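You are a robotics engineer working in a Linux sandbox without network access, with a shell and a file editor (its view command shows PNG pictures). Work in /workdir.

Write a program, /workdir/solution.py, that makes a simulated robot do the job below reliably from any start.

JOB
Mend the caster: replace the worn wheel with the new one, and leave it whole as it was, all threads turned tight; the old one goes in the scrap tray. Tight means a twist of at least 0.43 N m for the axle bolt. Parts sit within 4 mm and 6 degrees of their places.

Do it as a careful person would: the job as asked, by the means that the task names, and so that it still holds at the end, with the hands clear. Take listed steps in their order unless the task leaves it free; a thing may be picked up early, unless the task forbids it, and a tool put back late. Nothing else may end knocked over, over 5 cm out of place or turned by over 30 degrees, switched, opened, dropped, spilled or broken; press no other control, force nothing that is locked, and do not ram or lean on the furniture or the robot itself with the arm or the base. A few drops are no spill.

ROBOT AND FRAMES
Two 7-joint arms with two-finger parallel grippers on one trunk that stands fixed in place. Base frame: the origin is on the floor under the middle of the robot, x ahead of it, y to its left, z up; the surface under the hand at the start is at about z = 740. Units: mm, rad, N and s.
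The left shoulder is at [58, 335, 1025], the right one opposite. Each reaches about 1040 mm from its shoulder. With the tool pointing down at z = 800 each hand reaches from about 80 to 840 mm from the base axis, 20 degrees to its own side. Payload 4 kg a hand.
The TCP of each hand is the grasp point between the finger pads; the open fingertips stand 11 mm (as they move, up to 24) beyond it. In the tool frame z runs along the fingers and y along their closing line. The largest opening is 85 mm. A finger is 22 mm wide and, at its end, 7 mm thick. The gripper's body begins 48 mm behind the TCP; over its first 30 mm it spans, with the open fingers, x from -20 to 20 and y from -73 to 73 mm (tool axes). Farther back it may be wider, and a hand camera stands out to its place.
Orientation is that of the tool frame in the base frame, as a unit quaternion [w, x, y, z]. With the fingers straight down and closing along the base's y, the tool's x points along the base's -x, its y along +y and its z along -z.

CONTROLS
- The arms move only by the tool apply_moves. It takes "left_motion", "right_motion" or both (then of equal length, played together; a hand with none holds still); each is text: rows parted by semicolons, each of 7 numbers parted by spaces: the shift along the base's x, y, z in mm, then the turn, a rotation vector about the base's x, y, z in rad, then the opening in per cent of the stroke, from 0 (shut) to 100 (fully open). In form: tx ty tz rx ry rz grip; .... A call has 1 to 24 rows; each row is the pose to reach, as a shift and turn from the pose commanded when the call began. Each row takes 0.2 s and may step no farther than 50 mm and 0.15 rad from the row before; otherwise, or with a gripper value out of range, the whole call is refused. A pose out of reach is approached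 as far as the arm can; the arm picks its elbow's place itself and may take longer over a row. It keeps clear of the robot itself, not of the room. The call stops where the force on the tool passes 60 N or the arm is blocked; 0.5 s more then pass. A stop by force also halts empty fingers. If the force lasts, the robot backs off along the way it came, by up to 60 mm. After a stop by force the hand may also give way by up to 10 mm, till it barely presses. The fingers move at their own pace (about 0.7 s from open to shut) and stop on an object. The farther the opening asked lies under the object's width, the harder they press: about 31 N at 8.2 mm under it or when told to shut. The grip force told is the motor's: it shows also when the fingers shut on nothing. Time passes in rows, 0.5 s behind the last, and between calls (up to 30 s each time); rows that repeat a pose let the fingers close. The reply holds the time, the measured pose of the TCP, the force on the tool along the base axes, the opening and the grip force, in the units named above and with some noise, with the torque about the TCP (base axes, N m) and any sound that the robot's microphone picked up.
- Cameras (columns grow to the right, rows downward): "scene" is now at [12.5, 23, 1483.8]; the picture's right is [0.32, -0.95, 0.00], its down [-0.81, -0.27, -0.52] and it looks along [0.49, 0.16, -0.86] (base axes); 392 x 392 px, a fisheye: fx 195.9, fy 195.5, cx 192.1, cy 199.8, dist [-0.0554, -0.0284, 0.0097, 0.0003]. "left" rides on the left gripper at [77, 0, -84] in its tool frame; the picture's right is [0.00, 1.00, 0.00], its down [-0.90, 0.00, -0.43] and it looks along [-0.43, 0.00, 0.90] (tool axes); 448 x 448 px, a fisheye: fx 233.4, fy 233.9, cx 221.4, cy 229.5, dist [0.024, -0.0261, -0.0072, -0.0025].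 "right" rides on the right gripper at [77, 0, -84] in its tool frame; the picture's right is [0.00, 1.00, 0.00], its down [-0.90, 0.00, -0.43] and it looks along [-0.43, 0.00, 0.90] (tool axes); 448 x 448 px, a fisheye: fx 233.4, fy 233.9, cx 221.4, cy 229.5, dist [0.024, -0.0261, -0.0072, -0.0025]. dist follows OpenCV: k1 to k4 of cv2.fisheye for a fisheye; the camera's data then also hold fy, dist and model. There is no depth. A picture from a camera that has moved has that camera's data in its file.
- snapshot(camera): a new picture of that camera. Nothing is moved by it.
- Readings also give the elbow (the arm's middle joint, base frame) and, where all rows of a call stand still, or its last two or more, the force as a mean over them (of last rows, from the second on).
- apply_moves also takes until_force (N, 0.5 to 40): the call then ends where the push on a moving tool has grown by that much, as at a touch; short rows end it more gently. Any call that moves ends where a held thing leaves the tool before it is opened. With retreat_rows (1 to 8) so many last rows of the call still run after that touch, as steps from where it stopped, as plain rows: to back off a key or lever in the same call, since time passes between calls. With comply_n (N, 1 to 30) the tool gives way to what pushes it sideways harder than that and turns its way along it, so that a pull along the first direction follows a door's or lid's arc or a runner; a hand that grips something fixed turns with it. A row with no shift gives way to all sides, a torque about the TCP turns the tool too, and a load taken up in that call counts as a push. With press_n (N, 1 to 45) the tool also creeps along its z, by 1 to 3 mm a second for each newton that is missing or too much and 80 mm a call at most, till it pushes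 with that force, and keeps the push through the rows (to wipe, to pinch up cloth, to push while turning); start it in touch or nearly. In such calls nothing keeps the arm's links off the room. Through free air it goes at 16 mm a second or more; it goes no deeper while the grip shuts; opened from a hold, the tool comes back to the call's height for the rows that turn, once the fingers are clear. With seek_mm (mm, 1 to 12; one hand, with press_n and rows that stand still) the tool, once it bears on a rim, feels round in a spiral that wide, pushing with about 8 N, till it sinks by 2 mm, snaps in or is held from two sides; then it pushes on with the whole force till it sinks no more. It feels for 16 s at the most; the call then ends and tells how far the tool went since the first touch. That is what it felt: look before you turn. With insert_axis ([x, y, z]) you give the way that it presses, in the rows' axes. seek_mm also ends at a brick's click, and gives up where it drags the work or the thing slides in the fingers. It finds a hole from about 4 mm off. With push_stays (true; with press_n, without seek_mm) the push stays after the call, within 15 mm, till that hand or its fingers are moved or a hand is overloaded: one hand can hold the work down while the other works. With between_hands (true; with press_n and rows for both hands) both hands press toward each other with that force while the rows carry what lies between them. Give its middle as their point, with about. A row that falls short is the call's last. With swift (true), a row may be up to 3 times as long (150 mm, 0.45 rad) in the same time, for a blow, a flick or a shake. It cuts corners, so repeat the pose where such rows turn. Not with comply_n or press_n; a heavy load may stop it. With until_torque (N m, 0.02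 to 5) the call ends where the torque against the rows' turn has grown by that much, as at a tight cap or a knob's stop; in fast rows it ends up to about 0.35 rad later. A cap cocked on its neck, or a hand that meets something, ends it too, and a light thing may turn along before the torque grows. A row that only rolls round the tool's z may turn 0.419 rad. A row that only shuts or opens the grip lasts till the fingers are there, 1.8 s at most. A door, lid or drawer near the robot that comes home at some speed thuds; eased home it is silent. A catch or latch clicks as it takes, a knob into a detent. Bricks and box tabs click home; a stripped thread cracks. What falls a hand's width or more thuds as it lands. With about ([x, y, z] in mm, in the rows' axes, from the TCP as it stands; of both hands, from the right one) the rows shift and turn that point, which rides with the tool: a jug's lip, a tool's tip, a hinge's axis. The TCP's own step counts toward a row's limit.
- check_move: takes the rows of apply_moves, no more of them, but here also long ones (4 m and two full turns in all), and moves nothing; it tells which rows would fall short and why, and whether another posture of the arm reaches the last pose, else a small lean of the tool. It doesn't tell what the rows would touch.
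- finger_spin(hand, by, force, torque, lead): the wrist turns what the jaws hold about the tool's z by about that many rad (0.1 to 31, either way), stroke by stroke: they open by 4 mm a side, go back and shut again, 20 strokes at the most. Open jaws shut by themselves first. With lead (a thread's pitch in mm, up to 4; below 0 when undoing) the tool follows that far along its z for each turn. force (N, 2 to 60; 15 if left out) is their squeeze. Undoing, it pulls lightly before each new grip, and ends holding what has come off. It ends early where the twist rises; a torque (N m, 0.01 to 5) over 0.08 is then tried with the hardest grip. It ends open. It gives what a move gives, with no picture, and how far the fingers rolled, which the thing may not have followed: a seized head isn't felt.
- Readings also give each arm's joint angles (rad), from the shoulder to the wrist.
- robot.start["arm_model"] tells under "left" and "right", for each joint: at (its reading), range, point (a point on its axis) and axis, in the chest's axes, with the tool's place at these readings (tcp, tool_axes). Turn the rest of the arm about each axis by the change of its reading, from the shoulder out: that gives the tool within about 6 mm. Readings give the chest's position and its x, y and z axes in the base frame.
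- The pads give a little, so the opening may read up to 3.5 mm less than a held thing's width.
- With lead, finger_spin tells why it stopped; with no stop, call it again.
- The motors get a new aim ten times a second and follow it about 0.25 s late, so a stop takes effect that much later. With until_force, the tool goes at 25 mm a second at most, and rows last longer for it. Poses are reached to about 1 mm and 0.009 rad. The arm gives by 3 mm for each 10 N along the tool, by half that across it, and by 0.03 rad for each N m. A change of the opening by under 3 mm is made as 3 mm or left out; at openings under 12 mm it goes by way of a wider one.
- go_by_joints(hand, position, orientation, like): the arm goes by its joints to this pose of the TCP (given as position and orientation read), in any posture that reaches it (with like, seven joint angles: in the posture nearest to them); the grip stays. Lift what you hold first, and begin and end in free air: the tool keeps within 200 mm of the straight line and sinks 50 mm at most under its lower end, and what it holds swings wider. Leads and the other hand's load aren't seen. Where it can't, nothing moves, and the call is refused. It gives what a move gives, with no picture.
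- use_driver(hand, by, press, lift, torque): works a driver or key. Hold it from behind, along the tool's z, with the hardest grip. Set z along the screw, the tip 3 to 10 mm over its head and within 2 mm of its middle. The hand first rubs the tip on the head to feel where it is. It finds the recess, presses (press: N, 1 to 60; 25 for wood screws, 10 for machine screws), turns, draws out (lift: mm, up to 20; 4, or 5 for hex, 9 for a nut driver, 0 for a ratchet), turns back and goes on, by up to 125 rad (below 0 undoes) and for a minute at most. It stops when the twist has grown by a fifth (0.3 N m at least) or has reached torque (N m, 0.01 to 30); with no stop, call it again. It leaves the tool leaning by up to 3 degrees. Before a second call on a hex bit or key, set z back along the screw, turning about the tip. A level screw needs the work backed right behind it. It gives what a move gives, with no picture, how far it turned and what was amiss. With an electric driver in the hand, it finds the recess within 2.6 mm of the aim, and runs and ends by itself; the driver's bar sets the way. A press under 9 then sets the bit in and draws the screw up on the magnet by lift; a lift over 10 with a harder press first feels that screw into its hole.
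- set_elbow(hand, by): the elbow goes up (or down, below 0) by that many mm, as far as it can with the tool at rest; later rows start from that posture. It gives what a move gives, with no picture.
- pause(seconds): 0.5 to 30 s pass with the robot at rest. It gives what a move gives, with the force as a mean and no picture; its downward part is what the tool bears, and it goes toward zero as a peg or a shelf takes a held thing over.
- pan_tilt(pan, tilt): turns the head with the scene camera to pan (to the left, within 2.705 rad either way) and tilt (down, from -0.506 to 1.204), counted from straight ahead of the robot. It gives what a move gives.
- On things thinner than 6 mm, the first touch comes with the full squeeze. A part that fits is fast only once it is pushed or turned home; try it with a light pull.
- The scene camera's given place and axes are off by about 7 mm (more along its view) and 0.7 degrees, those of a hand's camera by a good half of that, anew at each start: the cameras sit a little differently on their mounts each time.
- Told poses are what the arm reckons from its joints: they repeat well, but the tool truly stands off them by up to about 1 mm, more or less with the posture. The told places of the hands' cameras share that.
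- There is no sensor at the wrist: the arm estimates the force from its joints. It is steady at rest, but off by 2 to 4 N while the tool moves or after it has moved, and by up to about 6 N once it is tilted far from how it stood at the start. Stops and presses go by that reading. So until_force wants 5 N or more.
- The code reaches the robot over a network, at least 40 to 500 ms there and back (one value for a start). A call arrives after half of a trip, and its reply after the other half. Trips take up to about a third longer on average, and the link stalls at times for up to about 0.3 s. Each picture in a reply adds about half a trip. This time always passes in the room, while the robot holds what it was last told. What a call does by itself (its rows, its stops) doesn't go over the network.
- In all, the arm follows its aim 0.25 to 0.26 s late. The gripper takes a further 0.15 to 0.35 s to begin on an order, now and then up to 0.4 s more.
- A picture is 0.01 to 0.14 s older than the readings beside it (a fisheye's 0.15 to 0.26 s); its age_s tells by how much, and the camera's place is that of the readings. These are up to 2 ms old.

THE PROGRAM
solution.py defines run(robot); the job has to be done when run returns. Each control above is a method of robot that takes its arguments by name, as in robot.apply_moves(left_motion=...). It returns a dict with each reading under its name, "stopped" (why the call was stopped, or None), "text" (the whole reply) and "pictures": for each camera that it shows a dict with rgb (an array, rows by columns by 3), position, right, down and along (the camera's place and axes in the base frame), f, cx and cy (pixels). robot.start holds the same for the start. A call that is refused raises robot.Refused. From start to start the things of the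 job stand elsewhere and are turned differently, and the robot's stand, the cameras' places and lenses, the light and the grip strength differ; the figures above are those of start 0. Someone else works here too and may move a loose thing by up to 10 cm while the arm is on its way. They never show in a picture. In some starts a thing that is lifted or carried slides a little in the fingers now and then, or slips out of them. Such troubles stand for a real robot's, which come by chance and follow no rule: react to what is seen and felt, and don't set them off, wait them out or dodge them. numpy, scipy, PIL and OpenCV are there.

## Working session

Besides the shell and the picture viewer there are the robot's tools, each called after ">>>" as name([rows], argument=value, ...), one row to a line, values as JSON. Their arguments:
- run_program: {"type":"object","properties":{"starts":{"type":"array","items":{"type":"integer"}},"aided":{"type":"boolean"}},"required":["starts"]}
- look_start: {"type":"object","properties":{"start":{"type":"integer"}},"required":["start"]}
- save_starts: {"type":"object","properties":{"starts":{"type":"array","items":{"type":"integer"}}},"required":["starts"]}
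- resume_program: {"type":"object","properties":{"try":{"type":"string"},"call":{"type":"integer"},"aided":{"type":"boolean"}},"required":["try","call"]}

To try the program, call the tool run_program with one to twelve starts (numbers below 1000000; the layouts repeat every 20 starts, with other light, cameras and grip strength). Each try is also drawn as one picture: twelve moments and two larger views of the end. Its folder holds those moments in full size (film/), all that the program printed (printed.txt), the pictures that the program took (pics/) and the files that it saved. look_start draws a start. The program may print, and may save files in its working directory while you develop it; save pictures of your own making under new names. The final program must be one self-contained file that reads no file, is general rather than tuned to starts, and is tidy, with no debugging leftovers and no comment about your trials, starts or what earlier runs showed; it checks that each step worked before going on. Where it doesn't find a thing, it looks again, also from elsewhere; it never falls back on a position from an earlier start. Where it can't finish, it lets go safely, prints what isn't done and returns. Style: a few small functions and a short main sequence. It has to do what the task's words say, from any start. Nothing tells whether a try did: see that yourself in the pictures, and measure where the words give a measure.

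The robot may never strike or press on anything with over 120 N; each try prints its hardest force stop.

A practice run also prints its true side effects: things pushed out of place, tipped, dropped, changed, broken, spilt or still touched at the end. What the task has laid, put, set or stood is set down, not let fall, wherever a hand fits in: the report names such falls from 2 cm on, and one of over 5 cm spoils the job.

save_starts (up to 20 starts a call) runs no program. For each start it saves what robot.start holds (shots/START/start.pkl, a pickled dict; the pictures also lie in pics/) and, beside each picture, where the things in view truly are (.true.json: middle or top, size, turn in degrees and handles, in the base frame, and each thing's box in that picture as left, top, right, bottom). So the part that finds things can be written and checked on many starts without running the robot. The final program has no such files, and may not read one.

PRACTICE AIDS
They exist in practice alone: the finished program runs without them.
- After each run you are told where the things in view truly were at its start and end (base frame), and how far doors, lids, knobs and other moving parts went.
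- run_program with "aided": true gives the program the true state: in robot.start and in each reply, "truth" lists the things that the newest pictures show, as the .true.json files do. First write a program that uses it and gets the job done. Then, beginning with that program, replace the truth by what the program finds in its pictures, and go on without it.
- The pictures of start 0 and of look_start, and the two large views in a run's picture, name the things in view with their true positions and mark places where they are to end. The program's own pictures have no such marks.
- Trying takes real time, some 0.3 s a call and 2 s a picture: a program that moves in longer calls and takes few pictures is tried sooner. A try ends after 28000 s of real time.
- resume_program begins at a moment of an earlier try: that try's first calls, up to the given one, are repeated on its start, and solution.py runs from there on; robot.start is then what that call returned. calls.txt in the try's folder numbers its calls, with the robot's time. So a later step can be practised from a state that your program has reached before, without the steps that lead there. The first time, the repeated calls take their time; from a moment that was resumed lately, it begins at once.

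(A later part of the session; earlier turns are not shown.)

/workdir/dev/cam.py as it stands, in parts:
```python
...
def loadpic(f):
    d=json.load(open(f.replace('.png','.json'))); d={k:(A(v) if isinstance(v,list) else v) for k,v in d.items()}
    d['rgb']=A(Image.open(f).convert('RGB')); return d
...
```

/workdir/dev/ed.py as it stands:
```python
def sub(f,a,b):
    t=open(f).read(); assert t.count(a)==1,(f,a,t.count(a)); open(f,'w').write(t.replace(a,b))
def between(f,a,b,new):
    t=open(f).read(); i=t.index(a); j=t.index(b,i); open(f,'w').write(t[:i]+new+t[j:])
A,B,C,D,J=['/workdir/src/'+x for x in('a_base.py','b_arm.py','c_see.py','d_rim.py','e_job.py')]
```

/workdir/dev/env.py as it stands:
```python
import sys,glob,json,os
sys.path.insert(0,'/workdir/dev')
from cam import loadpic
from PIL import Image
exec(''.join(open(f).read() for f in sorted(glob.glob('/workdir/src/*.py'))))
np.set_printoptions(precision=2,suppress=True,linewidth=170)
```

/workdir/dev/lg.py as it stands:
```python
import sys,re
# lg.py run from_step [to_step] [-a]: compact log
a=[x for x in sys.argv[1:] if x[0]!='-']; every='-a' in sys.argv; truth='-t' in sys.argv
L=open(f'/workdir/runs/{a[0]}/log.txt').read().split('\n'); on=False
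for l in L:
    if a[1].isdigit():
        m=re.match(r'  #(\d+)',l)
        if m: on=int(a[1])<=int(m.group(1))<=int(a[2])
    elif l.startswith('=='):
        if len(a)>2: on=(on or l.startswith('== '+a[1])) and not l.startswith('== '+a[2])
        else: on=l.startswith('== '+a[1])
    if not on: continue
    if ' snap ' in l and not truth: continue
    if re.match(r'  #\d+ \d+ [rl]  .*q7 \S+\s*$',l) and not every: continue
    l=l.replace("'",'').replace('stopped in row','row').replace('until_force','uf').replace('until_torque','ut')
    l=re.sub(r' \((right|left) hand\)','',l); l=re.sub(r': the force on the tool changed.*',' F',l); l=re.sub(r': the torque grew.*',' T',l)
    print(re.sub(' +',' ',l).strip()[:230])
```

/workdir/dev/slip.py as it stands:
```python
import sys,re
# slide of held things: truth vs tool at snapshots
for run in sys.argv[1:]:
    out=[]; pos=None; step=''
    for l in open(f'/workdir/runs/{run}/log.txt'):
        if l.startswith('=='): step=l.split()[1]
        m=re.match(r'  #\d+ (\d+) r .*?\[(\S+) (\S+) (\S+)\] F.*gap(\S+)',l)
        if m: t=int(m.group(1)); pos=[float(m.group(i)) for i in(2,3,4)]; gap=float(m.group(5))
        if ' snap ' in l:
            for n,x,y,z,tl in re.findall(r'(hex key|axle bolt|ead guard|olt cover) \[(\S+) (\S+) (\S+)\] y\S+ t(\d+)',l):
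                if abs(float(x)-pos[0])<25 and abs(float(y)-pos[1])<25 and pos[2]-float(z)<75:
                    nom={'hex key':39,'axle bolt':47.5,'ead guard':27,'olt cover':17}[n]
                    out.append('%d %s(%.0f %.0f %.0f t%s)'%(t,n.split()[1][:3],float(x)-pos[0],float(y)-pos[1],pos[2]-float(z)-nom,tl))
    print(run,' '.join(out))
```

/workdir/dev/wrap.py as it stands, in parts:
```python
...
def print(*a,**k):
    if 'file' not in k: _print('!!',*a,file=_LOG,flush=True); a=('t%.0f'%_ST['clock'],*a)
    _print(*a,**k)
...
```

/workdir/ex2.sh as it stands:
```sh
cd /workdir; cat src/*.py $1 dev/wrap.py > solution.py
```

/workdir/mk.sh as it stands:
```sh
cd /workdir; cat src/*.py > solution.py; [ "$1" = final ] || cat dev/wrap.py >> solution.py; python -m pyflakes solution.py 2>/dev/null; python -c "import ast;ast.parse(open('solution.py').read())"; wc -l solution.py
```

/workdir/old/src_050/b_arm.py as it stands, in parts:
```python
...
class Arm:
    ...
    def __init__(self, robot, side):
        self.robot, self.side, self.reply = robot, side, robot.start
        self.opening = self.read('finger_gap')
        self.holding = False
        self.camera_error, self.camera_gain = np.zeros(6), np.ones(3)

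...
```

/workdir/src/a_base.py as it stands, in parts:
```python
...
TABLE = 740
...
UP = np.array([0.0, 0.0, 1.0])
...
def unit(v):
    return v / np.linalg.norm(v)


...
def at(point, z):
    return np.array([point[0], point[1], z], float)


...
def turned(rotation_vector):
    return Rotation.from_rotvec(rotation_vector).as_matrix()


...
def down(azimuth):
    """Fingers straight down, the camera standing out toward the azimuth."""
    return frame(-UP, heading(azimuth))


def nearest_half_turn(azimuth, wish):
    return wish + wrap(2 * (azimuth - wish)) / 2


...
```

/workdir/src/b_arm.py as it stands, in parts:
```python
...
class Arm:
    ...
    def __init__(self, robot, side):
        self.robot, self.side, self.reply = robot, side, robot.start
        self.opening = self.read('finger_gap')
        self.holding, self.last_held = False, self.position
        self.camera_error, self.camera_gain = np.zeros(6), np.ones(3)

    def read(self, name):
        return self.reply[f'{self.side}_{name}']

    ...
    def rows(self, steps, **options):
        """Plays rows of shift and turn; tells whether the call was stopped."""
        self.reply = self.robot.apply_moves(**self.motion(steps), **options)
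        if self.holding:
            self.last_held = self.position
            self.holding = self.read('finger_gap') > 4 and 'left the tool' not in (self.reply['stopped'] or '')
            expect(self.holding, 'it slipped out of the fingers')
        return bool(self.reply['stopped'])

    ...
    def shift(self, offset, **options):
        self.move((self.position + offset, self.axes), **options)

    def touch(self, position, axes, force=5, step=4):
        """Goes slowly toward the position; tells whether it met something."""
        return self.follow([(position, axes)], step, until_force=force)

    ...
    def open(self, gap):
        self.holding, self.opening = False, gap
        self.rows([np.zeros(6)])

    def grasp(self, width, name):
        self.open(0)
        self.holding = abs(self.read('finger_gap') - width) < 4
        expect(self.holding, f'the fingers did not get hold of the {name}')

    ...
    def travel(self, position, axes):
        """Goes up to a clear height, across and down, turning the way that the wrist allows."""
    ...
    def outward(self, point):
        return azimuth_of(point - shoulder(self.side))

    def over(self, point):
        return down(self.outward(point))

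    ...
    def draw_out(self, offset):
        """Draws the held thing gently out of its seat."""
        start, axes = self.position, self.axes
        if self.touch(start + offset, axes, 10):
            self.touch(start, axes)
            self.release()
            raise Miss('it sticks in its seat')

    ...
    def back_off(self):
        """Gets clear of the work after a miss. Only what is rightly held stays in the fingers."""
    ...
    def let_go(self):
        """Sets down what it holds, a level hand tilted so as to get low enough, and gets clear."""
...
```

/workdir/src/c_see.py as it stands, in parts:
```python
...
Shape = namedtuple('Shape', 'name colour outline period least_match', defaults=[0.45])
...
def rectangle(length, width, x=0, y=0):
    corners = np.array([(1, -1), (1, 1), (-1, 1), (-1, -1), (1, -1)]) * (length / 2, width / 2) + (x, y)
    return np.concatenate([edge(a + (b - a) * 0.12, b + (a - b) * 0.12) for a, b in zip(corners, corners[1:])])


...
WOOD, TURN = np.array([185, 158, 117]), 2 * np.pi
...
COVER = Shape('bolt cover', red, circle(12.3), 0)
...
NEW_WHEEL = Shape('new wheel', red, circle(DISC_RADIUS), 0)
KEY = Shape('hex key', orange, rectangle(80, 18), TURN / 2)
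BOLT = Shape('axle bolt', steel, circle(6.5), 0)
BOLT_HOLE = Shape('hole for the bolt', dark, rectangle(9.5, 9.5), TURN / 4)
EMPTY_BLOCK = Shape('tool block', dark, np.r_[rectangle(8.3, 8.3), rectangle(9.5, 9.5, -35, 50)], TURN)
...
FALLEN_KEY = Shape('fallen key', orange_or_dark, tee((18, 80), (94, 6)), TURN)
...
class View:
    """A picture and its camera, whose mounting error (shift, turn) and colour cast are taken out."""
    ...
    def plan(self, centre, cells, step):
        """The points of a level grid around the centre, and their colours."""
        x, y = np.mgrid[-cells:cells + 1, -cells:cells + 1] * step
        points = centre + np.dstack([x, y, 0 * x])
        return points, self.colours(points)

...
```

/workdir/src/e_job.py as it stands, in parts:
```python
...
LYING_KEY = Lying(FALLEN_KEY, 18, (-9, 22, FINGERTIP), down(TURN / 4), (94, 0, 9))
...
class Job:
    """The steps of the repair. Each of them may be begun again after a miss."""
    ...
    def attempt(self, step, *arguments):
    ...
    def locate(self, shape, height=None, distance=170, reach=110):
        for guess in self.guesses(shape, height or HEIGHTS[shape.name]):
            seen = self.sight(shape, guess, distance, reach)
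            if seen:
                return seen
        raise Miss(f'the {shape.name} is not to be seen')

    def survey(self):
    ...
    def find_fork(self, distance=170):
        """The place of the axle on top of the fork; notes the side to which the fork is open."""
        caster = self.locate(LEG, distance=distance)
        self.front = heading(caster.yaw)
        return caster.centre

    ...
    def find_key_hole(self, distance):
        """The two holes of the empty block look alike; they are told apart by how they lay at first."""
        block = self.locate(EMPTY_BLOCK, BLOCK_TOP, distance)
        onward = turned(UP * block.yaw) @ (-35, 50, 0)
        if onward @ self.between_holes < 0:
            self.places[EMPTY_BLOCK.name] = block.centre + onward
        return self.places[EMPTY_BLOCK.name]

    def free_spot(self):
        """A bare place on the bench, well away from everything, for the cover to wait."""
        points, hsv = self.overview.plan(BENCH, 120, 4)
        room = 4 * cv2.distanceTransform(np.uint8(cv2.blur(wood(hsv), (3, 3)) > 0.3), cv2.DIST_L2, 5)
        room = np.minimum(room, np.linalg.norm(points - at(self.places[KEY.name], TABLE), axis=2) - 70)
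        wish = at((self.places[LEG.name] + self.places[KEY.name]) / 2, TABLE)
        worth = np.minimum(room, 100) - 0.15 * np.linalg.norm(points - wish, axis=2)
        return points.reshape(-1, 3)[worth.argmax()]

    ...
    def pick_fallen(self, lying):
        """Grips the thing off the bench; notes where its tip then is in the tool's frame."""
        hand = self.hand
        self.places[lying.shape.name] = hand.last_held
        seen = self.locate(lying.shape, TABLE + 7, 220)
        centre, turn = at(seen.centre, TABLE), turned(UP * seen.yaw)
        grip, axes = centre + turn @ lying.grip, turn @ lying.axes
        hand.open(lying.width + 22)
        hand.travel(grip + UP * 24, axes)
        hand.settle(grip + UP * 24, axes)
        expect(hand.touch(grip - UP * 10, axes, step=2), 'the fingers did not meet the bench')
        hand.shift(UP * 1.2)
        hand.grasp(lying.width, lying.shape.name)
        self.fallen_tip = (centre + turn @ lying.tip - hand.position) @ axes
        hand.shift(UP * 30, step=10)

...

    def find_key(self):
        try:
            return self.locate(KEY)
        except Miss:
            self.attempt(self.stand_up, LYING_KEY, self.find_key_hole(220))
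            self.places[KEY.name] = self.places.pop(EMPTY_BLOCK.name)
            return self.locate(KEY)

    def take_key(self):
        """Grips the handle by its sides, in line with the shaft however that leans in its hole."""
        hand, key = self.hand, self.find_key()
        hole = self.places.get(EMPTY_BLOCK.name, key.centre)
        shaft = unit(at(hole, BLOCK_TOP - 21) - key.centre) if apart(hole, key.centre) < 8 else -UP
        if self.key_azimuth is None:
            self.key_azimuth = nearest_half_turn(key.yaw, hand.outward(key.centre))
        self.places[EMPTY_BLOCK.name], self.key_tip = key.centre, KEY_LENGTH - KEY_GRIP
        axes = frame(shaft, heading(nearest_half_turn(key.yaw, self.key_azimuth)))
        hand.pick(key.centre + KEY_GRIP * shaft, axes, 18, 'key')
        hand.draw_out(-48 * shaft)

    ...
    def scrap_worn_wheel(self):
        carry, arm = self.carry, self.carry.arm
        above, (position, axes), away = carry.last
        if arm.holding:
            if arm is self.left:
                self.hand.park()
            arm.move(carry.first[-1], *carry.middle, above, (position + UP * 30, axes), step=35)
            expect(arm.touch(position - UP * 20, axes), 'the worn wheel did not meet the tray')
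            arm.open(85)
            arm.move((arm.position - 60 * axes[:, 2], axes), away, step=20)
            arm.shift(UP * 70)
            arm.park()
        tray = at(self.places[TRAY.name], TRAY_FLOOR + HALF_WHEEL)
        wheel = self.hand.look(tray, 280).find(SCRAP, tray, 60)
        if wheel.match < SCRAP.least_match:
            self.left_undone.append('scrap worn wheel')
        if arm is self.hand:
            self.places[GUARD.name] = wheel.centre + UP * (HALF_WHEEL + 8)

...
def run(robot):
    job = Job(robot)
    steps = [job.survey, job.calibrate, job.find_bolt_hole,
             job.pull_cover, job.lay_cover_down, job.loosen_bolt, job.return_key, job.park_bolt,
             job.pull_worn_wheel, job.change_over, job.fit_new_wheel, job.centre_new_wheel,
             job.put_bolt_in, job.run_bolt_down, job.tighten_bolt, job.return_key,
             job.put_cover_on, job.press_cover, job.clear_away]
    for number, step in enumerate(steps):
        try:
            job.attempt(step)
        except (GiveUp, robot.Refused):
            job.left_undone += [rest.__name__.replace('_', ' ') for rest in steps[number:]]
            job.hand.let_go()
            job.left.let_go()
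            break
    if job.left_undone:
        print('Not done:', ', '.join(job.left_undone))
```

```bash
cd /workdir && cut -c1-110 runs/067_start14/log.txt; python dev/slip.py 055_start0 055_start16 055_start17 055_start1 054_start13 054_start19 | cut -c1-420
```

```text
  #1 392 r  [391.2 -101.2 861.3] F[0 -3 3] tz0.07 gap74.1 q7 -0.66   
  #2 396 r  [391.1 -100.6 850.5] F[-0 -0 2] tz-0.10 gap74.1 q7 -0.66 {'until_force': 5} stopped in row 15 (rig
  #3 397 r  [391.1 -102.5 864.3] F[-2 1 1] tz-0.17 gap74.1 q7 -0.65   
  #4 398 r  [390.8 -101.9 863.3] F[-1 -0 2] tz-0.13 gap59.8 q7 -0.65   
  #5 402 r  [391.0 -101.4 852.1] F[1 -0 2] tz-0.20 gap60.5 q7 -0.66 {'until_force': 5} stopped in row 16 (righ
  #6 403 r  [390.9 -101.7 864.0] F[-1 -1 1] tz-0.24 gap59.8 q7 -0.66   
!! end
055_start0 95 key(-1 -2 3 t1) 123 key(-1 0 3 t1) 280 bol(0 1 4 t1) 354 gua(-1 -0 0 t1) 526 bol(-1 -1 -5 t0) 709 key(-1 -1 4 t1)
055_start16 113 key(0 -1 0 t0) 138 key(0 0 -1 t0) 142 key(-1 1 -0 t1) 322 bol(0 1 7 t1) 409 gua(0 0 1 t1) 589 bol(0 -1 -5 t1) 782 key(-0 -1 7 t1) 807 key(0 0 14 t1) 838 key(-1 1 13 t1) 879 cov(0 -1 0 t0)
055_start17 94 key(0 1 -1 t1) 102 key(-0 1 -4 t0) 110 key(1 1 -4 t0) 117 key(0 0 -5 t0) 125 key(0 1 -4 t0) 146 key(1 1 2 t0) 320 bol(0 0 3 t1) 396 gua(-1 0 2 t1) 563 bol(-2 -1 -6 t1) 745 key(1 1 -0 t0) 774 key(1 1 4 t1) 809 cov(-1 -0 -0 t0)
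055_start1 97 key(1 1 3 t1) 128 key(1 0 5 t1) 288 bol(-1 0 4 t0) 367 gua(-1 0 1 t1) 490 bol(-0 -0 -5 t1) 722 key(0 1 -1 t1) 749 key(1 0 -0 t1) 786 cov(-0 -1 -0 t1)
054_start13 116 key(0 0 6 t0) 147 key(0 -0 5 t0) 306 bol(-0 -0 6 t0) 383 gua(1 0 1 t1) 524 bol(-0 -0 -8 t1) 794 key(2 -1 -0 t1) 819 key(1 0 0 t0) 845 key(1 0 1 t0) 875 key(1 0 1 t0) 913 cov(0 -1 -1 t0)
054_start19 112 key(0 -1 -1 t0) 137 key(-0 -0 -0 t0) 316 bol(-1 0 6 t0) 400 gua(0 -0 -5 t0) 580 bol(-1 -0 -6 t1) 769 key(1 -1 0 t0) 803 key(-0 -1 -1 t0) 841 key(1 -1 0 t2) 877 cov(-0 -2 0 t0)
```

```bash
cd /workdir && python - <<'E'
exec(open('dev/ed.py').read())
t=open(J).read(); i=t.index("    for number, step in enumerate(steps):")
open(J,'w').write(t[:i]+'''    while steps:
        step = steps.pop(0)
        try:
            job.attempt(step)
        except (GiveUp, robot.Refused):
            job.left_undone.append(step)
            job.hand.let_go()
            job.left.let_go()
            if step != job.return_key:
                break
    if job.left_undone:
        print('Not done:', ', '.join(step.__name__.replace('_', ' ') for step in job.left_undone + steps))
''')
sub(J,"self.left_undone.append('scrap worn wheel')","self.left_undone.append(self.scrap_worn_wheel)")
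E
sh mk.sh; cp -r src old/src_068
```

```text
1115 solution.py
```

>>> run_program(starts=[200,221,242,263,284,305,326,347,368,389,410,431], aided=true)

```text
start 200: the program ran to its end; ended at 563 s after 268 calls; force stops 0; side effects: none; picture: runs/068_start200/film.png
truly, at the start (base frame, mm): caster holder middle [491.0, 82.0, 799.0], turned -90.0 degrees; new wheel middle [459.0, -175.0, 809.0], turned -93.0 degrees; thread guard middle [436.0, 83.0, 834.0], turned -90.0 degrees; bolt cover middle [436.0, 83.0, 863.0], turned -90.0 degrees; worn wheel middle [436.0, 83.0, 826.0], turned -90.0 degrees; scrap tray top [460.0, 330.0, 744.0], turned -90.0 degrees; wheel stand middle [459.0, -175.0, 770.0], turned -93.0 degrees; hex key middle [517.0, -359.0, 804.0], turned -65.0 degrees; scrap tray middle [460.0, 330.0, 760.0], turned -90.0 degrees; tool block middle [531.0, -341.0, 765.0], turned -65.0 degrees; leaflet middle [759.0, 26.0, 873.0], turned -98.0 degrees
truly, at the end (base frame, mm): caster holder middle [491.0, 82.0, 799.0], turned -90.0 degrees; new wheel middle [374.0, 63.0, 787.0], turned -64.0 degrees; thread guard middle [401.0, 66.0, 762.0], turned -29.0 degrees; axle bolt middle [547.0, -306.0, 783.0], turned 50.0 degrees; bolt cover middle [345.0, -71.0, 749.0], turned -96.0 degrees; worn wheel middle [456.0, 316.0, 758.0], turned -56.0 degrees; scrap tray top [460.0, 330.0, 744.0], turned -90.0 degrees; wheel stand middle [459.0, -175.0, 770.0], turned -93.0 degrees
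t430 fit_new_wheel: it slipped out of the fingers
t471 fit_new_wheel: the thread guard is not to be seen
t502 fit_new_wheel: the thread guard is not to be seen
t533 fit_new_wheel: the thread guard is not to be seen
t563 fit_new_wheel: the thread guard is not to be seen
t563 Not done: fit new wheel, centre new wheel, put bolt in, run bolt down, tighten bolt, return key, put cover on, press cover, clear away
t563 end

start 221: the program ran to its end; ended at 897 s after 358 calls; force stops 0; side effects: none; picture: runs/068_start221/film.png
truly, at the start (base frame, mm): caster holder middle [416.0, 11.0, 799.0], turned -92.0 degrees; new wheel middle [485.0, -185.0, 809.0], turned -89.0 degrees; thread guard middle [361.0, 13.0, 834.0], turned -92.0 degrees; bolt cover middle [361.0, 13.0, 863.0], turned -92.0 degrees; worn wheel middle [361.0, 13.0, 826.0], turned -92.0 degrees; scrap tray top [460.0, 280.0, 744.0], turned -90.0 degrees; hex key middle [474.0, -333.0, 804.0], turned -114.0 degrees; wheel stand middle [485.0, -185.0, 770.0], turned -89.0 degrees; scrap tray middle [460.0, 280.0, 760.0], turned -90.0 degrees; tool block middle [496.0, -332.0, 765.0], turned -114.0 degrees; leaflet middle [719.0, -10.0, 873.0], turned -73.0 degrees
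truly, at the end (base frame, mm): caster holder middle [416.0, 10.0, 799.0], turned -91.0 degrees; new wheel middle [361.0, 11.0, 826.0], turned -59.0 degrees; thread guard middle [361.0, 11.0, 834.0], turned -75.0 degrees; bolt cover middle [361.0, 12.0, 863.0], turned -94.0 degrees; worn wheel middle [456.0, 268.0, 758.0], turned -52.0 degrees; scrap tray top [460.0, 280.0, 744.0], turned -90.0 degrees; hex key middle [475.0, -333.0, 804.0], turned -114.0 degrees; tool block middle [496.0, -332.0, 765.0], turned -114.0 degrees
t897 end

start 242: the program ran to its end; ended at 799 s after 340 calls; force stops 0; side effects: none; picture: runs/068_start242/film.png
truly, at the start (base frame, mm): caster holder middle [478.0, -44.0, 799.0], turned -78.0 degrees; new wheel middle [470.0, -224.0, 809.0], turned -114.0 degrees; thread guard middle [424.0, -55.0, 834.0], turned -78.0 degrees; bolt cover middle [424.0, -55.0, 863.0], turned -78.0 degrees; worn wheel middle [424.0, -55.0, 826.0], turned -78.0 degrees; scrap tray top [510.0, 230.0, 744.0], turned -90.0 degrees; wheel stand middle [470.0, -224.0, 770.0], turned -114.0 degrees; hex key middle [603.0, -390.0, 804.0], turned -87.0 degrees; scrap tray middle [510.0, 230.0, 760.0], turned -90.0 degrees; tool block middle [623.0, -379.0, 765.0], turned -87.0 degrees; leaflet middle [731.0, 1.0, 873.0], turned -91.0 degrees
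truly, at the end (base frame, mm): caster holder middle [478.0, -44.0, 799.0], turned -78.0 degrees; new wheel middle [424.0, -54.0, 826.0], turned -89.0 degrees; thread guard middle [424.0, -55.0, 834.0], turned -56.0 degrees; bolt cover middle [424.0, -55.0, 863.0], turned -78.0 degrees; worn wheel middle [503.0, 219.0, 758.0], turned -33.0 degrees; scrap tray top [510.0, 230.0, 744.0], turned -90.0 degrees; hex key middle [604.0, -390.0, 804.0], turned -87.0 degrees
t799 end

start 263: the program ran to its end; ended at 867 s after 338 calls; force stops 0; side effects: none; picture: runs/068_start263/film.png
truly, at the start (base frame, mm): caster holder middle [606.0, 6.0, 799.0], turned -117.0 degrees; new wheel middle [528.0, -197.0, 809.0], turned -68.0 degrees; thread guard middle [557.0, 31.0, 834.0], turned -117.0 degrees; bolt cover middle [557.0, 31.0, 863.0], turned -117.0 degrees; worn wheel middle [557.0, 31.0, 826.0], turned -117.0 degrees; scrap tray top [560.0, 280.0, 744.0], turned -90.0 degrees; scrap tray middle [560.0, 280.0, 760.0], turned -90.0 degrees; wheel stand middle [528.0, -197.0, 770.0], turned -68.0 degrees; hex key middle [644.0, -408.0, 804.0], turned -86.0 degrees
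truly, at the end (base frame, mm): caster holder middle [606.0, 6.0, 799.0], turned -117.0 degrees; new wheel middle [558.0, 30.0, 826.0], turned -34.0 degrees; thread guard middle [557.0, 31.0, 834.0], turned -91.0 degrees; bolt cover middle [557.0, 31.0, 863.0], turned -118.0 degrees; worn wheel middle [553.0, 265.0, 758.0], turned -83.0 degrees; scrap tray top [560.0, 280.0, 744.0], turned -90.0 degrees; hex key middle [643.0, -407.0, 804.0], turned -86.0 degrees
t867 end

start 284: the program ran to its end; ended at 872 s after 370 calls; force stops 0; side effects: none; picture: runs/068_start284/film.png
truly, at the start (base frame, mm): caster holder middle [470.0, 69.0, 799.0], turned -64.0 degrees; new wheel middle [300.0, -121.0, 809.0], turned -105.0 degrees; thread guard middle [421.0, 45.0, 834.0], turned -64.0 degrees; bolt cover middle [421.0, 45.0, 863.0], turned -64.0 degrees; worn wheel middle [421.0, 45.0, 826.0], turned -64.0 degrees; scrap tray top [410.0, 280.0, 744.0], turned -90.0 degrees; hex key middle [437.0, -368.0, 804.0], turned -110.0 degrees; scrap tray middle [410.0, 280.0, 760.0], turned -90.0 degrees; wheel stand middle [300.0, -121.0, 770.0], turned -105.0 degrees; tool block middle [459.0, -366.0, 765.0], turned -110.0 degrees; leaflet middle [730.0, 14.0, 873.0], turned -85.0 degrees
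truly, at the end (base frame, mm): caster holder middle [470.0, 69.0, 799.0], turned -64.0 degrees; new wheel middle [419.0, 44.0, 826.0], turned -76.0 degrees; thread guard middle [420.0, 45.0, 834.0], turned -19.0 degrees; bolt cover middle [420.0, 45.0, 863.0], turned -64.0 degrees; worn wheel middle [397.0, 273.0, 758.0], turned -28.0 degrees; scrap tray top [410.0, 280.0, 744.0], turned -90.0 degrees; hex key middle [439.0, -367.0, 804.0], turned -109.0 degrees; tool block middle [460.0, -366.0, 765.0], turned -110.0 degrees
t460 fit_new_wheel: the arm finds no way to a pose
t872 end

start 305: the program ran to its end; ended at 879 s after 353 calls; force stops 0; side effects: none; picture: runs/068_start305/film.png
truly, at the start (base frame, mm): caster holder middle [615.0, -107.0, 799.0], turned -89.0 degrees; new wheel middle [512.0, -294.0, 809.0], turned -99.0 degrees; thread guard middle [560.0, -108.0, 834.0], turned -89.0 degrees; bolt cover middle [560.0, -108.0, 863.0], turned -89.0 degrees; worn wheel middle [560.0, -108.0, 826.0], turned -89.0 degrees; scrap tray top [560.0, 180.0, 744.0], turned -90.0 degrees; scrap tray middle [560.0, 180.0, 760.0], turned -90.0 degrees; wheel stand middle [512.0, -294.0, 770.0], turned -99.0 degrees; hex key middle [637.0, -452.0, 804.0], turned -93.0 degrees; tool block middle [658.0, -443.0, 765.0], turned -93.0 degrees
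truly, at the end (base frame, mm): caster holder middle [615.0, -107.0, 799.0], turned -89.0 degrees; new wheel middle [561.0, -108.0, 826.0], turned -68.0 degrees; thread guard middle [560.0, -108.0, 834.0], turned -59.0 degrees; bolt cover middle [560.0, -108.0, 863.0], turned -87.0 degrees; worn wheel middle [552.0, 169.0, 758.0], turned -49.0 degrees; scrap tray top [560.0, 180.0, 744.0], turned -90.0 degrees; hex key middle [637.0, -451.0, 804.0], turned -93.0 degrees
t879 end

start 326: the program ran to its end; ended at 976 s after 352 calls; force stops 0; side effects: none; picture: runs/068_start326/film.png
truly, at the start (base frame, mm): caster holder middle [527.0, -31.0, 799.0], turned -119.0 degrees; new wheel middle [495.0, -239.0, 809.0], turned -75.0 degrees; thread guard middle [479.0, -5.0, 834.0], turned -119.0 degrees; bolt cover middle [479.0, -5.0, 863.0], turned -119.0 degrees; worn wheel middle [479.0, -5.0, 826.0], turned -119.0 degrees; scrap tray top [560.0, 230.0, 744.0], turned -90.0 degrees; scrap tray middle [560.0, 230.0, 760.0], turned -90.0 degrees; wheel stand middle [495.0, -239.0, 770.0], turned -75.0 degrees; hex key middle [550.0, -430.0, 804.0], turned -113.0 degrees; tool block middle [573.0, -428.0, 765.0], turned -113.0 degrees; leaflet middle [819.0, -24.0, 873.0], turned -86.0 degrees
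truly, at the end (base frame, mm): caster holder middle [526.0, -32.0, 799.0], turned -118.0 degrees; new wheel middle [477.0, -6.0, 826.0], turned -32.0 degrees; thread guard middle [477.0, -6.0, 834.0], turned -85.0 degrees; bolt cover middle [478.0, -6.0, 863.0], turned -119.0 degrees; worn wheel middle [552.0, 222.0, 758.0], turned -88.0 degrees; scrap tray top [560.0, 230.0, 744.0], turned -90.0 degrees; hex key middle [550.0, -430.0, 804.0], turned -112.0 degrees
t976 end

start 347: the program ran to its end; ended at 860 s after 318 calls; force stops 0; side effects: none; picture: runs/068_start347/film.png
truly, at the start (base frame, mm): caster holder middle [596.0, 11.0, 799.0], turned -119.0 degrees; new wheel middle [625.0, -210.0, 809.0], turned -113.0 degrees; thread guard middle [548.0, 38.0, 834.0], turned -119.0 degrees; bolt cover middle [548.0, 38.0, 863.0], turned -119.0 degrees; worn wheel middle [548.0, 38.0, 826.0], turned -119.0 degrees; scrap tray top [560.0, 280.0, 744.0], turned -90.0 degrees; scrap tray middle [560.0, 280.0, 760.0], turned -90.0 degrees; wheel stand middle [625.0, -210.0, 770.0], turned -113.0 degrees; leaflet middle [848.0, 190.0, 873.0], turned -92.0 degrees
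truly, at the end (base frame, mm): caster holder middle [596.0, 11.0, 799.0], turned -119.0 degrees; new wheel middle [548.0, 37.0, 826.0], turned -88.0 degrees; thread guard middle [547.0, 38.0, 834.0], turned -108.0 degrees; bolt cover middle [548.0, 38.0, 863.0], turned -119.0 degrees; worn wheel middle [554.0, 269.0, 758.0], turned -80.0 degrees; scrap tray top [561.0, 280.0, 744.0], turned -90.0 degrees
t860 end

start 368: the program ran to its end; ended at 806 s after 331 calls; force stops 0; side effects: none; picture: runs/068_start368/film.png
truly, at the start (base frame, mm): caster holder middle [511.0, 5.0, 799.0], turned -87.0 degrees; new wheel middle [625.0, -202.0, 809.0], turned -97.0 degrees; thread guard middle [456.0, 1.0, 834.0], turned -87.0 degrees; bolt cover middle [456.0, 1.0, 863.0], turned -87.0 degrees; worn wheel middle [456.0, 1.0, 826.0], turned -87.0 degrees; scrap tray top [560.0, 280.0, 744.0], turned -90.0 degrees; scrap tray middle [560.0, 280.0, 760.0], turned -90.0 degrees; wheel stand middle [625.0, -202.0, 770.0], turned -97.0 degrees; hex key middle [698.0, -347.0, 804.0], turned -101.0 degrees
truly, at the end (base frame, mm): caster holder middle [510.0, 4.0, 799.0], turned -86.0 degrees; new wheel middle [456.0, 1.0, 826.0], turned -86.0 degrees; thread guard middle [456.0, 1.0, 834.0], turned -87.0 degrees; bolt cover middle [455.0, 0.0, 863.0], turned -86.0 degrees; worn wheel middle [553.0, 269.0, 758.0], turned -54.0 degrees; scrap tray top [560.0, 280.0, 744.0], turned -90.0 degrees
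t806 end

start 389: the program ran to its end; ended at 883 s after 347 calls; force stops 0; side effects: none; picture: runs/068_start389/film.png
truly, at the start (base frame, mm): caster holder middle [523.0, -7.0, 799.0], turned -97.0 degrees; new wheel middle [557.0, -176.0, 809.0], turned -90.0 degrees; thread guard middle [468.0, 0.0, 834.0], turned -97.0 degrees; bolt cover middle [468.0, 0.0, 863.0], turned -97.0 degrees; worn wheel middle [468.0, 0.0, 826.0], turned -97.0 degrees; scrap tray top [460.0, 230.0, 744.0], turned -90.0 degrees; wheel stand middle [557.0, -176.0, 770.0], turned -90.0 degrees; scrap tray middle [460.0, 230.0, 760.0], turned -90.0 degrees; hex key middle [480.0, -422.0, 804.0], turned -125.0 degrees; tool block middle [502.0, -425.0, 765.0], turned -125.0 degrees; leaflet middle [788.0, -119.0, 873.0], turned -90.0 degrees
truly, at the end (base frame, mm): caster holder middle [522.0, -7.0, 799.0], turned -97.0 degrees; new wheel middle [469.0, 0.0, 826.0], turned -56.0 degrees; thread guard middle [468.0, 0.0, 834.0], turned -73.0 degrees; bolt cover middle [468.0, -1.0, 863.0], turned -97.0 degrees; worn wheel middle [459.0, 223.0, 758.0], turned -59.0 degrees; scrap tray top [460.0, 230.0, 744.0], turned -90.0 degrees; hex key middle [480.0, -421.0, 804.0], turned -124.0 degrees; tool block middle [502.0, -425.0, 765.0], turned -125.0 degrees
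t883 end

start 410: the program ran to its end; ended at 978 s after 387 calls; force stops 0; side effects: none; picture: runs/068_start410/film.png
truly, at the start (base frame, mm): caster holder middle [550.0, 102.0, 799.0], turned -104.0 degrees; new wheel middle [592.0, -98.0, 809.0], turned -125.0 degrees; thread guard middle [497.0, 115.0, 834.0], turned -104.0 degrees; bolt cover middle [497.0, 115.0, 863.0], turned -104.0 degrees; worn wheel middle [497.0, 115.0, 826.0], turned -104.0 degrees; scrap tray top [510.0, 330.0, 744.0], turned -90.0 degrees; scrap tray middle [510.0, 330.0, 760.0], turned -90.0 degrees; hex key middle [451.0, -280.0, 804.0], turned -92.0 degrees; leaflet middle [810.0, 225.0, 873.0], turned -84.0 degrees; tool block middle [471.0, -270.0, 765.0], turned -92.0 degrees; wheel stand middle [592.0, -98.0, 770.0], turned -125.0 degrees
truly, at the end (base frame, mm): caster holder middle [550.0, 102.0, 799.0], turned -104.0 degrees; new wheel middle [498.0, 116.0, 826.0], turned -102.0 degrees; thread guard middle [497.0, 115.0, 834.0], turned -94.0 degrees; axle bolt middle [497.0, 115.0, 827.0], turned 111.0 degrees; bolt cover middle [477.0, -70.0, 749.0], turned -152.0 degrees; worn wheel middle [504.0, 316.0, 758.0], turned -75.0 degrees; scrap tray top [510.0, 330.0, 744.0], turned -90.0 degrees; hex key middle [452.0, 73.0, 804.0], turned 74.0 degrees; wheel stand middle [592.0, -97.0, 770.0], turned -125.0 degrees
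t748 tighten_bolt: it slipped out of the fingers
t834 stand_up: the fallen key is not to be seen
t870 stand_up: the fallen key is not to be seen
t906 stand_up: the fallen key is not to be seen
t942 stand_up: the fallen key is not to be seen
t978 stand_up: the fallen key is not to be seen
t978 Not done: tighten bolt, return key, put cover on, press cover, clear away
t978 end

start 431: the program ran to its end; ended at 890 s after 345 calls; force stops 0; side effects: none; picture: runs/068_start431/film.png
truly, at the start (base frame, mm): caster holder middle [615.0, 74.0, 799.0], turned -113.0 degrees; new wheel middle [518.0, -154.0, 809.0], turned -89.0 degrees; thread guard middle [565.0, 96.0, 834.0], turned -113.0 degrees; bolt cover middle [565.0, 96.0, 863.0], turned -113.0 degrees; worn wheel middle [565.0, 96.0, 826.0], turned -113.0 degrees; scrap tray top [560.0, 330.0, 744.0], turned -90.0 degrees; scrap tray middle [560.0, 330.0, 760.0], turned -90.0 degrees; hex key middle [671.0, -189.0, 804.0], turned -126.0 degrees; wheel stand middle [518.0, -154.0, 770.0], turned -89.0 degrees; tool block middle [693.0, -192.0, 765.0], turned -126.0 degrees; leaflet middle [860.0, 155.0, 873.0], turned -89.0 degrees
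truly, at the end (base frame, mm): caster holder middle [615.0, 74.0, 799.0], turned -113.0 degrees; new wheel middle [565.0, 97.0, 826.0], turned -59.0 degrees; thread guard middle [564.0, 96.0, 834.0], turned -87.0 degrees; bolt cover middle [565.0, 96.0, 863.0], turned -113.0 degrees; worn wheel middle [553.0, 312.0, 758.0], turned -73.0 degrees; scrap tray top [560.0, 330.0, 744.0], turned -90.0 degrees
t890 end
```

```bash
cd /workdir && python dev/lg.py 068_start200 fit_new ZZ -a | awk '/^!!/{exit} {print}' | tail -18 | cut -c1-140; echo; python dev/lg.py 068_start410 tighten ZZ -a | awk '/^!!/{exit} {print}' | tail -12 | cut -c1-140; python - <<'E'
from PIL import Image
a=Image.open('/workdir/runs/068_start200/film.png').crop((180,720,460,900)).resize((560,360)); b=Image.open('/workdir/runs/068_start410/film.png').crop((760,600,1160,1000)).resize((360,360))
m=Image.new('RGB',(920,360)); m.paste(a,(0,0)); m.paste(b,(560,0)); m.save('/tmp/m.png')
E
```

```text
== fit_new_wheel 401
#166 404 r [383.4 25.6 939.9] F[-0 1 -0] tz-0.08 gap70.8 q7 -0.29
see caster [435.0 82.5 854.0] y179 g0.5 m0.87 s1.00
#169 407 r [386.3 -204.5 917.3] F[-1 0 0] tz0.08 gap70.8 q7 -0.20
see thread guard [458.1 -174.8 831.0] y-0 g-0.7 m0.99 s1.00
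#172 412 r go_by_joints [379.7 -469.0 1175.7] F[-0 -0 0] tz-0.08 gap70.8 q7 -0.00
#173 413 l [380.0 468.7 1175.2] F[2 1 0] tz0.14 gap45.9 q7 0.02
#174 419 l go_by_joints [362.4 -166.8 978.6] F[1 1 1] tz-0.17 gap45.9 q7 -1.09
#175 check every row is in reach
#176 421 l [363.4 -166.5 818.7] F[-0 1 2] tz-0.25 gap45.9 q7 -1.34
#177 424 l [402.6 -169.3 815.0] F[-0 1 1] tz-0.20 gap45.9 q7 -1.35 {uf: 8}
#178 425 l [402.3 -169.3 814.8] F[-1 1 1] tz-0.21 gap26.1 q7 -1.35
#179 427 l [402.7 -169.9 834.8] F[-1 5 -4] tz-0.82 gap26.1 q7 -1.32
#180 430 l [292.8 46.1 923.8] F[-0 0 -0] tz-0.05 gap0.0 q7 -1.29 row 12: the held thing left the tool; the commanded pose is now the heard=t

== tighten_bolt 728
#258 731 r [374.7 -288.7 945.6] F[0 0 -0] tz0.08 gap0.0 q7 -0.18
see hex key [451.2 -277.8 860.0] y89 g0.0 m0.64 s0.74
#261 734 r [374.7 -288.7 945.6] F[0 0 -0] tz0.08 gap36.0 q7 -0.18
#262 738 r [451.4 -277.3 878.2] F[-0 -2 0] tz0.06 gap36.0 q7 0.86
#263 740 r [451.3 -278.0 843.1] F[1 -2 0] tz-0.09 gap36.0 q7 0.78 {uf: 8}
#264 742 r [451.3 -278.0 842.9] F[1 -2 -0] tz-0.12 gap17.6 q7 0.78
#265 745 r [450.9 -277.7 890.9] F[1 -1 -0] tz-0.06 gap17.6 q7 0.87 {uf: 10}
#266 748 r [445.6 -53.3 1009.8] F[-2 -1 -1] tz-0.09 gap0.0 q7 0.13 row 9: the held thing left the tool; the commanded pose is now the heard=
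```

View /tmp/m.png

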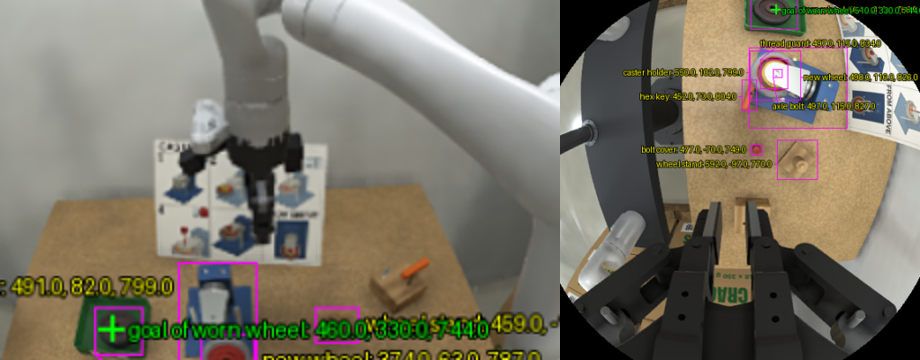

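```bash
cd /workdir && python dev/lg.py 068_start410 267 300 -t | grep -o "#[0-9]* snap\|hex key \[[^;]*t[0-9]*\|see .*" | tr '\n' ' ' | cut -c1-900; cat > dev/fk.py <<'E'
exec(open('dev/env.py').read())
import glob,re,sys
run='runs/068_start410'; P=np.array([452,73,790.])
t=open(run+'/log.txt').read(); sn=[int(x) for x in re.findall(r'#(\d+) snap',t)]; fs=sorted(glob.glob(run+'/pics/*_right.png'))
ims=[];seen=set()
for n,f in zip(sn,fs[1:]):
    if n<267: continue
    c=loadpic(f); d=P-c['position']; k=tuple((c['position']/40).round())
    if unit(d)@c['along']>0.7 and k not in seen and len(ims)<4:
        seen.add(k); ims.append(cv2.cvtColor(View(c,np.zeros(6)).plan(P,120,0.9)[1],cv2.COLOR_HSV2RGB)); print(n,c['position'])
Image.fromarray(np.uint8(np.hstack(ims).clip(0,255))).save('/tmp/m.png')
E
python dev/fk.py
```

```text
#270 snap see hex key [454.6 -179.4 860.0] y70 g-1.5 m0.20 s0.25 #273 snap see hex key [457.4 38.1 860.0] y73 g-1.2 m0.55 s0.55 #276 snap see hex key [457.9 68.6 860.0] y69 g-3.3 m0.35 s0.41 #279 snap see hex key [479.6 -20.6 860.0] y75 g0.9 m0.55 s0.49 #282 snap see hex key [464.4 48.1 860.0] y74 g-2.9 m0.41 s0.53 #285 snap see hex key [470.1 86.5 860.0] y78 g-0.3 m0.39 s0.40 #288 snap see hex key [439.9 -15.5 860.0] y73 g-0.5 m0.52 s0.57 #291 snap see hex key [453.7 49.6 860.0] y60 g-2.1 m0.44 s0.40 #294 snap see hex key [446.9 75.4 860.0] y74 g-1.8 m0.42 s0.53 #297 snap see tool block [451.2 -278.7 790.0] y269 g-1.1 m0.84 s1.00 #300 snap hex key [452 73 804] y74 t180 see fallen key [522.3 31.4 747.0] y166 g-1.5 m0.29 s0.44 
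273 [ 480.1 -117.8 1229.6]
276 [ 458.1   37.4 1030.6]
279 [ 599.9 -379.6 1231.1]
282 [ 479.5  -20.  1030.4]
```

View /tmp/m.png

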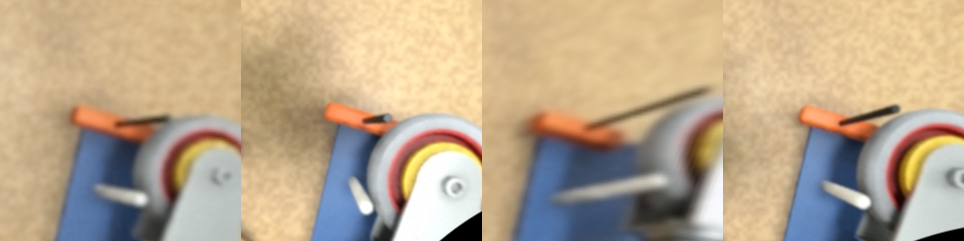

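```bash
cd /workdir && python - <<'E'
exec(open('dev/ed.py').read())
sub(B,"        self.holding, self.last_held = False, self.position\n","        self.holding = False\n")
sub(B,"            self.last_held = self.position\n","")
sub(J,"        self.places[lying.shape.name] = hand.last_held\n","")
sub(B,"""    def grasp(self, width, name):
        self.open(0)
        self.holding = abs(self.read('finger_gap') - width) < 4""","""    def grasp(self, width, name, leeway=4):
        self.open(0)
        self.holding = abs(self.read('finger_gap') - width) < leeway""")
sub(C,"BOLT = Shape('axle bolt'","HANDLE = Shape('handle of the key', orange, rectangle(60, 18)[np.r_[20:40, 60:80]], TURN / 2, 0.55)\nBOLT = Shape('axle bolt'")
sub(J,"""for the cover to wait.\"\"\"""","""to lay something down.\"\"\"""")
sub(J,"""        room = np.minimum(room, np.linalg.norm(points - at(self.places[KEY.name], TABLE), axis=2) - 70)
""","""        for shape in (KEY, COVER):
            room = np.minimum(room, np.linalg.norm(points - at(self.places[shape.name], TABLE), axis=2) - 70)
""")
between(J,"    def find_key(self):","    def take_key(self):",'''    def lay_key_flat(self):
        """Takes a key that leans or stands on something by what the fingers get of it, and lays it on the bench."""
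        hand = self.hand
        if not hand.holding:
            handle = self.locate(HANDLE, TABLE + 40, 260)
            hand.open(40)
            hand.travel(at(handle.centre, TABLE + 160), down(nearest_half_turn(handle.yaw, hand.outward(handle.centre))))
            hand.touch(at(handle.centre, TABLE + 25), hand.axes)
            hand.grasp(14, 'key', 10)
            hand.draw_out(UP * 60)
        spot = self.places[FALLEN_KEY.name] = self.free_spot()
        hand.travel(spot + UP * 200, hand.over(spot) @ turned([0.5, 0, 0]))
        hand.touch(spot, hand.axes)
        hand.open(60)
        hand.shift(UP * 100)

    def find_key(self):
        """The key in its block; one that has fallen is stood there again."""
        with suppress(Miss):
            return self.locate(KEY)
        try:
            self.locate(FALLEN_KEY, TABLE + 7, 220)
        except Miss:
            self.attempt(self.lay_key_flat)
        self.attempt(self.stand_up, LYING_KEY, self.find_key_hole(220))
        self.places[KEY.name] = self.places.pop(EMPTY_BLOCK.name)
        return self.locate(KEY)

''')
E
cat > dev/x1.py <<'E'

def run(robot):
    job = Job(robot); hand = job.hand
    hand.opening = 0; hand.back_off()
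    job.survey()
    job.places.update({EMPTY_BLOCK.name: np.array([451.,-279,790]), KEY.name: np.array([451.,-279,860]), COVER.name: np.array([477.,-70,758]), NEW_WHEEL.name: np.array([592.,-98,823])})
    job.find_fork()
    job.between_holes = turned(UP*np.radians(269))@np.array([-35.,50,0]); job.key_azimuth = np.radians(89)
    job.attempt(job.tighten_bolt); job.attempt(job.return_key)
E
sh ex2.sh dev/x1.py
```

```text
(no output)
```

>>> resume_program(try="runs/068_start410", call=267, aided=true)

```text
start 410: the program ran to its end; ended at 949 s after 108 calls; force stops 0; side effects: none; picture: runs/069_start410/film.png
truly, at the start (base frame, mm): caster holder middle [550.0, 102.0, 799.0], turned -104.0 degrees; new wheel middle [592.0, -98.0, 809.0], turned -125.0 degrees; thread guard middle [497.0, 115.0, 834.0], turned -104.0 degrees; bolt cover middle [497.0, 115.0, 863.0], turned -104.0 degrees; worn wheel middle [497.0, 115.0, 826.0], turned -104.0 degrees; scrap tray top [510.0, 330.0, 744.0], turned -90.0 degrees; scrap tray middle [510.0, 330.0, 760.0], turned -90.0 degrees; hex key middle [451.0, -280.0, 804.0], turned -92.0 degrees; leaflet middle [810.0, 225.0, 873.0], turned -84.0 degrees; tool block middle [471.0, -270.0, 765.0], turned -92.0 degrees; wheel stand middle [592.0, -98.0, 770.0], turned -125.0 degrees
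truly, at the end (base frame, mm): caster holder middle [550.0, 102.0, 799.0], turned -104.0 degrees; new wheel middle [498.0, 114.0, 826.0], turned -109.0 degrees; thread guard middle [498.0, 114.0, 834.0], turned -97.0 degrees; axle bolt middle [496.0, 115.0, 827.0], turned 111.0 degrees; bolt cover middle [477.0, -70.0, 749.0], turned -152.0 degrees; worn wheel middle [504.0, 316.0, 758.0], turned -75.0 degrees; scrap tray top [510.0, 330.0, 744.0], turned -90.0 degrees; hex key middle [369.0, 94.0, 749.0], turned 77.0 degrees; scrap tray middle [510.0, 330.0, 760.0], turned -90.0 degrees; wheel stand middle [592.0, -97.0, 770.0], turned -125.0 degrees; tool block middle [472.0, -270.0, 765.0], turned -92.0 degrees; leaflet middle [810.0, 225.0, 873.0], turned -84.0 degrees
t866 lay_key_flat: it sticks in its seat
t888 lay_key_flat: it sticks in its seat
t911 lay_key_flat: it sticks in its seat
t929 lay_key_flat: the fingers did not get hold of the key
t946 lay_key_flat: the fingers did not get hold of the key
t949 y = self.hand, self.find_key()
                           ~~~~~~~~~~~~~^^
  File "solution.py", line 801, in find_key
    self.attempt(self.lay_key_flat)
    ~~~~~~~~~~~~^^^^^^^^^^^^^^^^^^^
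  File "solution.py", line 1130, in _att
    _l('== %s %.0f'%(step.__name__,_ST['clock'])); return _attempt(self,step,*a)
                                                          ~~~~~~~~^^^^^^^^^^^^^^
  File "solution.py", line 604, in attempt
    raise GiveUp(step.__name__)
<run_path>.GiveUp: lay_key_flat

t949 end
```

```bash
cd /workdir && python dev/lg.py 069_start410 lay_key ZZ -a | tail -42 | head -24 | cut -c1-110
```

```text
#81 900 r [444.3 72.9 861.0] F[0 -3 2] tz0.03 gap40.0 q7 0.15 {uf: 5} row 12 F
#82 902 r [444.7 73.5 861.6] F[1 -1 1] tz-0.04 gap6.8 q7 0.15
#83 905 r [444.3 73.2 908.9] F[-1 -0 -2] tz-0.01 gap6.8 q7 0.18 {uf: 10} row 16 F
#84 909 r [444.3 73.8 861.5] F[0 -0 -1] tz0.03 gap6.8 q7 0.15 {uf: 5}
#85 910 r [444.1 73.6 862.3] F[-1 -1 0] tz-0.11 gap22.8 q7 0.15
#86 911 r [444.4 72.9 901.5] F[0 -1 -2] tz0.04 gap22.8 q7 0.18 heard=thud
!! lay_key_flat: it sticks in its seat
#87 912 r [444.2 73.2 942.2] F[1 -1 -1] tz-0.03 gap22.8 q7 0.20
#88 914 r [391.7 17.5 956.4] F[-1 0 -1] tz-0.04 gap22.8 q7 -0.23
see handle of the key [417.9 99.3 780.0] y77 g0.7 m0.97 s0.95
#91 917 r [368.5 40.2 955.9] F[-2 -0 -1] tz0.08 gap22.8 q7 -0.23
see handle of the key [414.1 98.3 780.0] y77 g1.0 m0.94 s1.00
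#94 920 r [368.7 40.0 955.9] F[-2 -0 -1] tz0.09 gap40.0 q7 -0.23
#95 922 r [414.2 99.1 899.5] F[-0 0 1] tz0.05 gap40.0 q7 0.15
#96 928 r [412.9 98.6 820.4] F[-1 -0 2] tz0.01 gap40.0 q7 0.11 {uf: 5} row 22 F
#97 929 r [413.7 98.3 819.7] F[-0 0 -0] tz-0.03 gap0.0 q7 0.11
!! lay_key_flat: the fingers did not get hold of the key
#98 931 r [413.7 98.2 819.6] F[-0 0 0] tz0.02 gap15.9 q7 0.12
#99 932 r [414.2 98.0 860.1] F[-0 -1 -0] tz-0.08 gap15.9 q7 0.14
#100 934 r [364.6 39.1 955.5] F[-1 2 -0] tz0.06 gap15.9 q7 -0.23
see handle of the key [414.4 101.2 780.0] y77 g0.9 m0.96 s0.95
#103 938 r [364.7 39.3 955.4] F[-1 1 -0] tz0.04 gap40.0 q7 -0.23
#104 939 r [414.9 101.2 901.0] F[-0 1 0] tz-0.02 gap40.0 q7 0.15
#105 945 r [413.1 101.4 820.9] F[-0 0 1] tz-0.03 gap40.0 q7 0.11 {uf: 5} row 23 F
```

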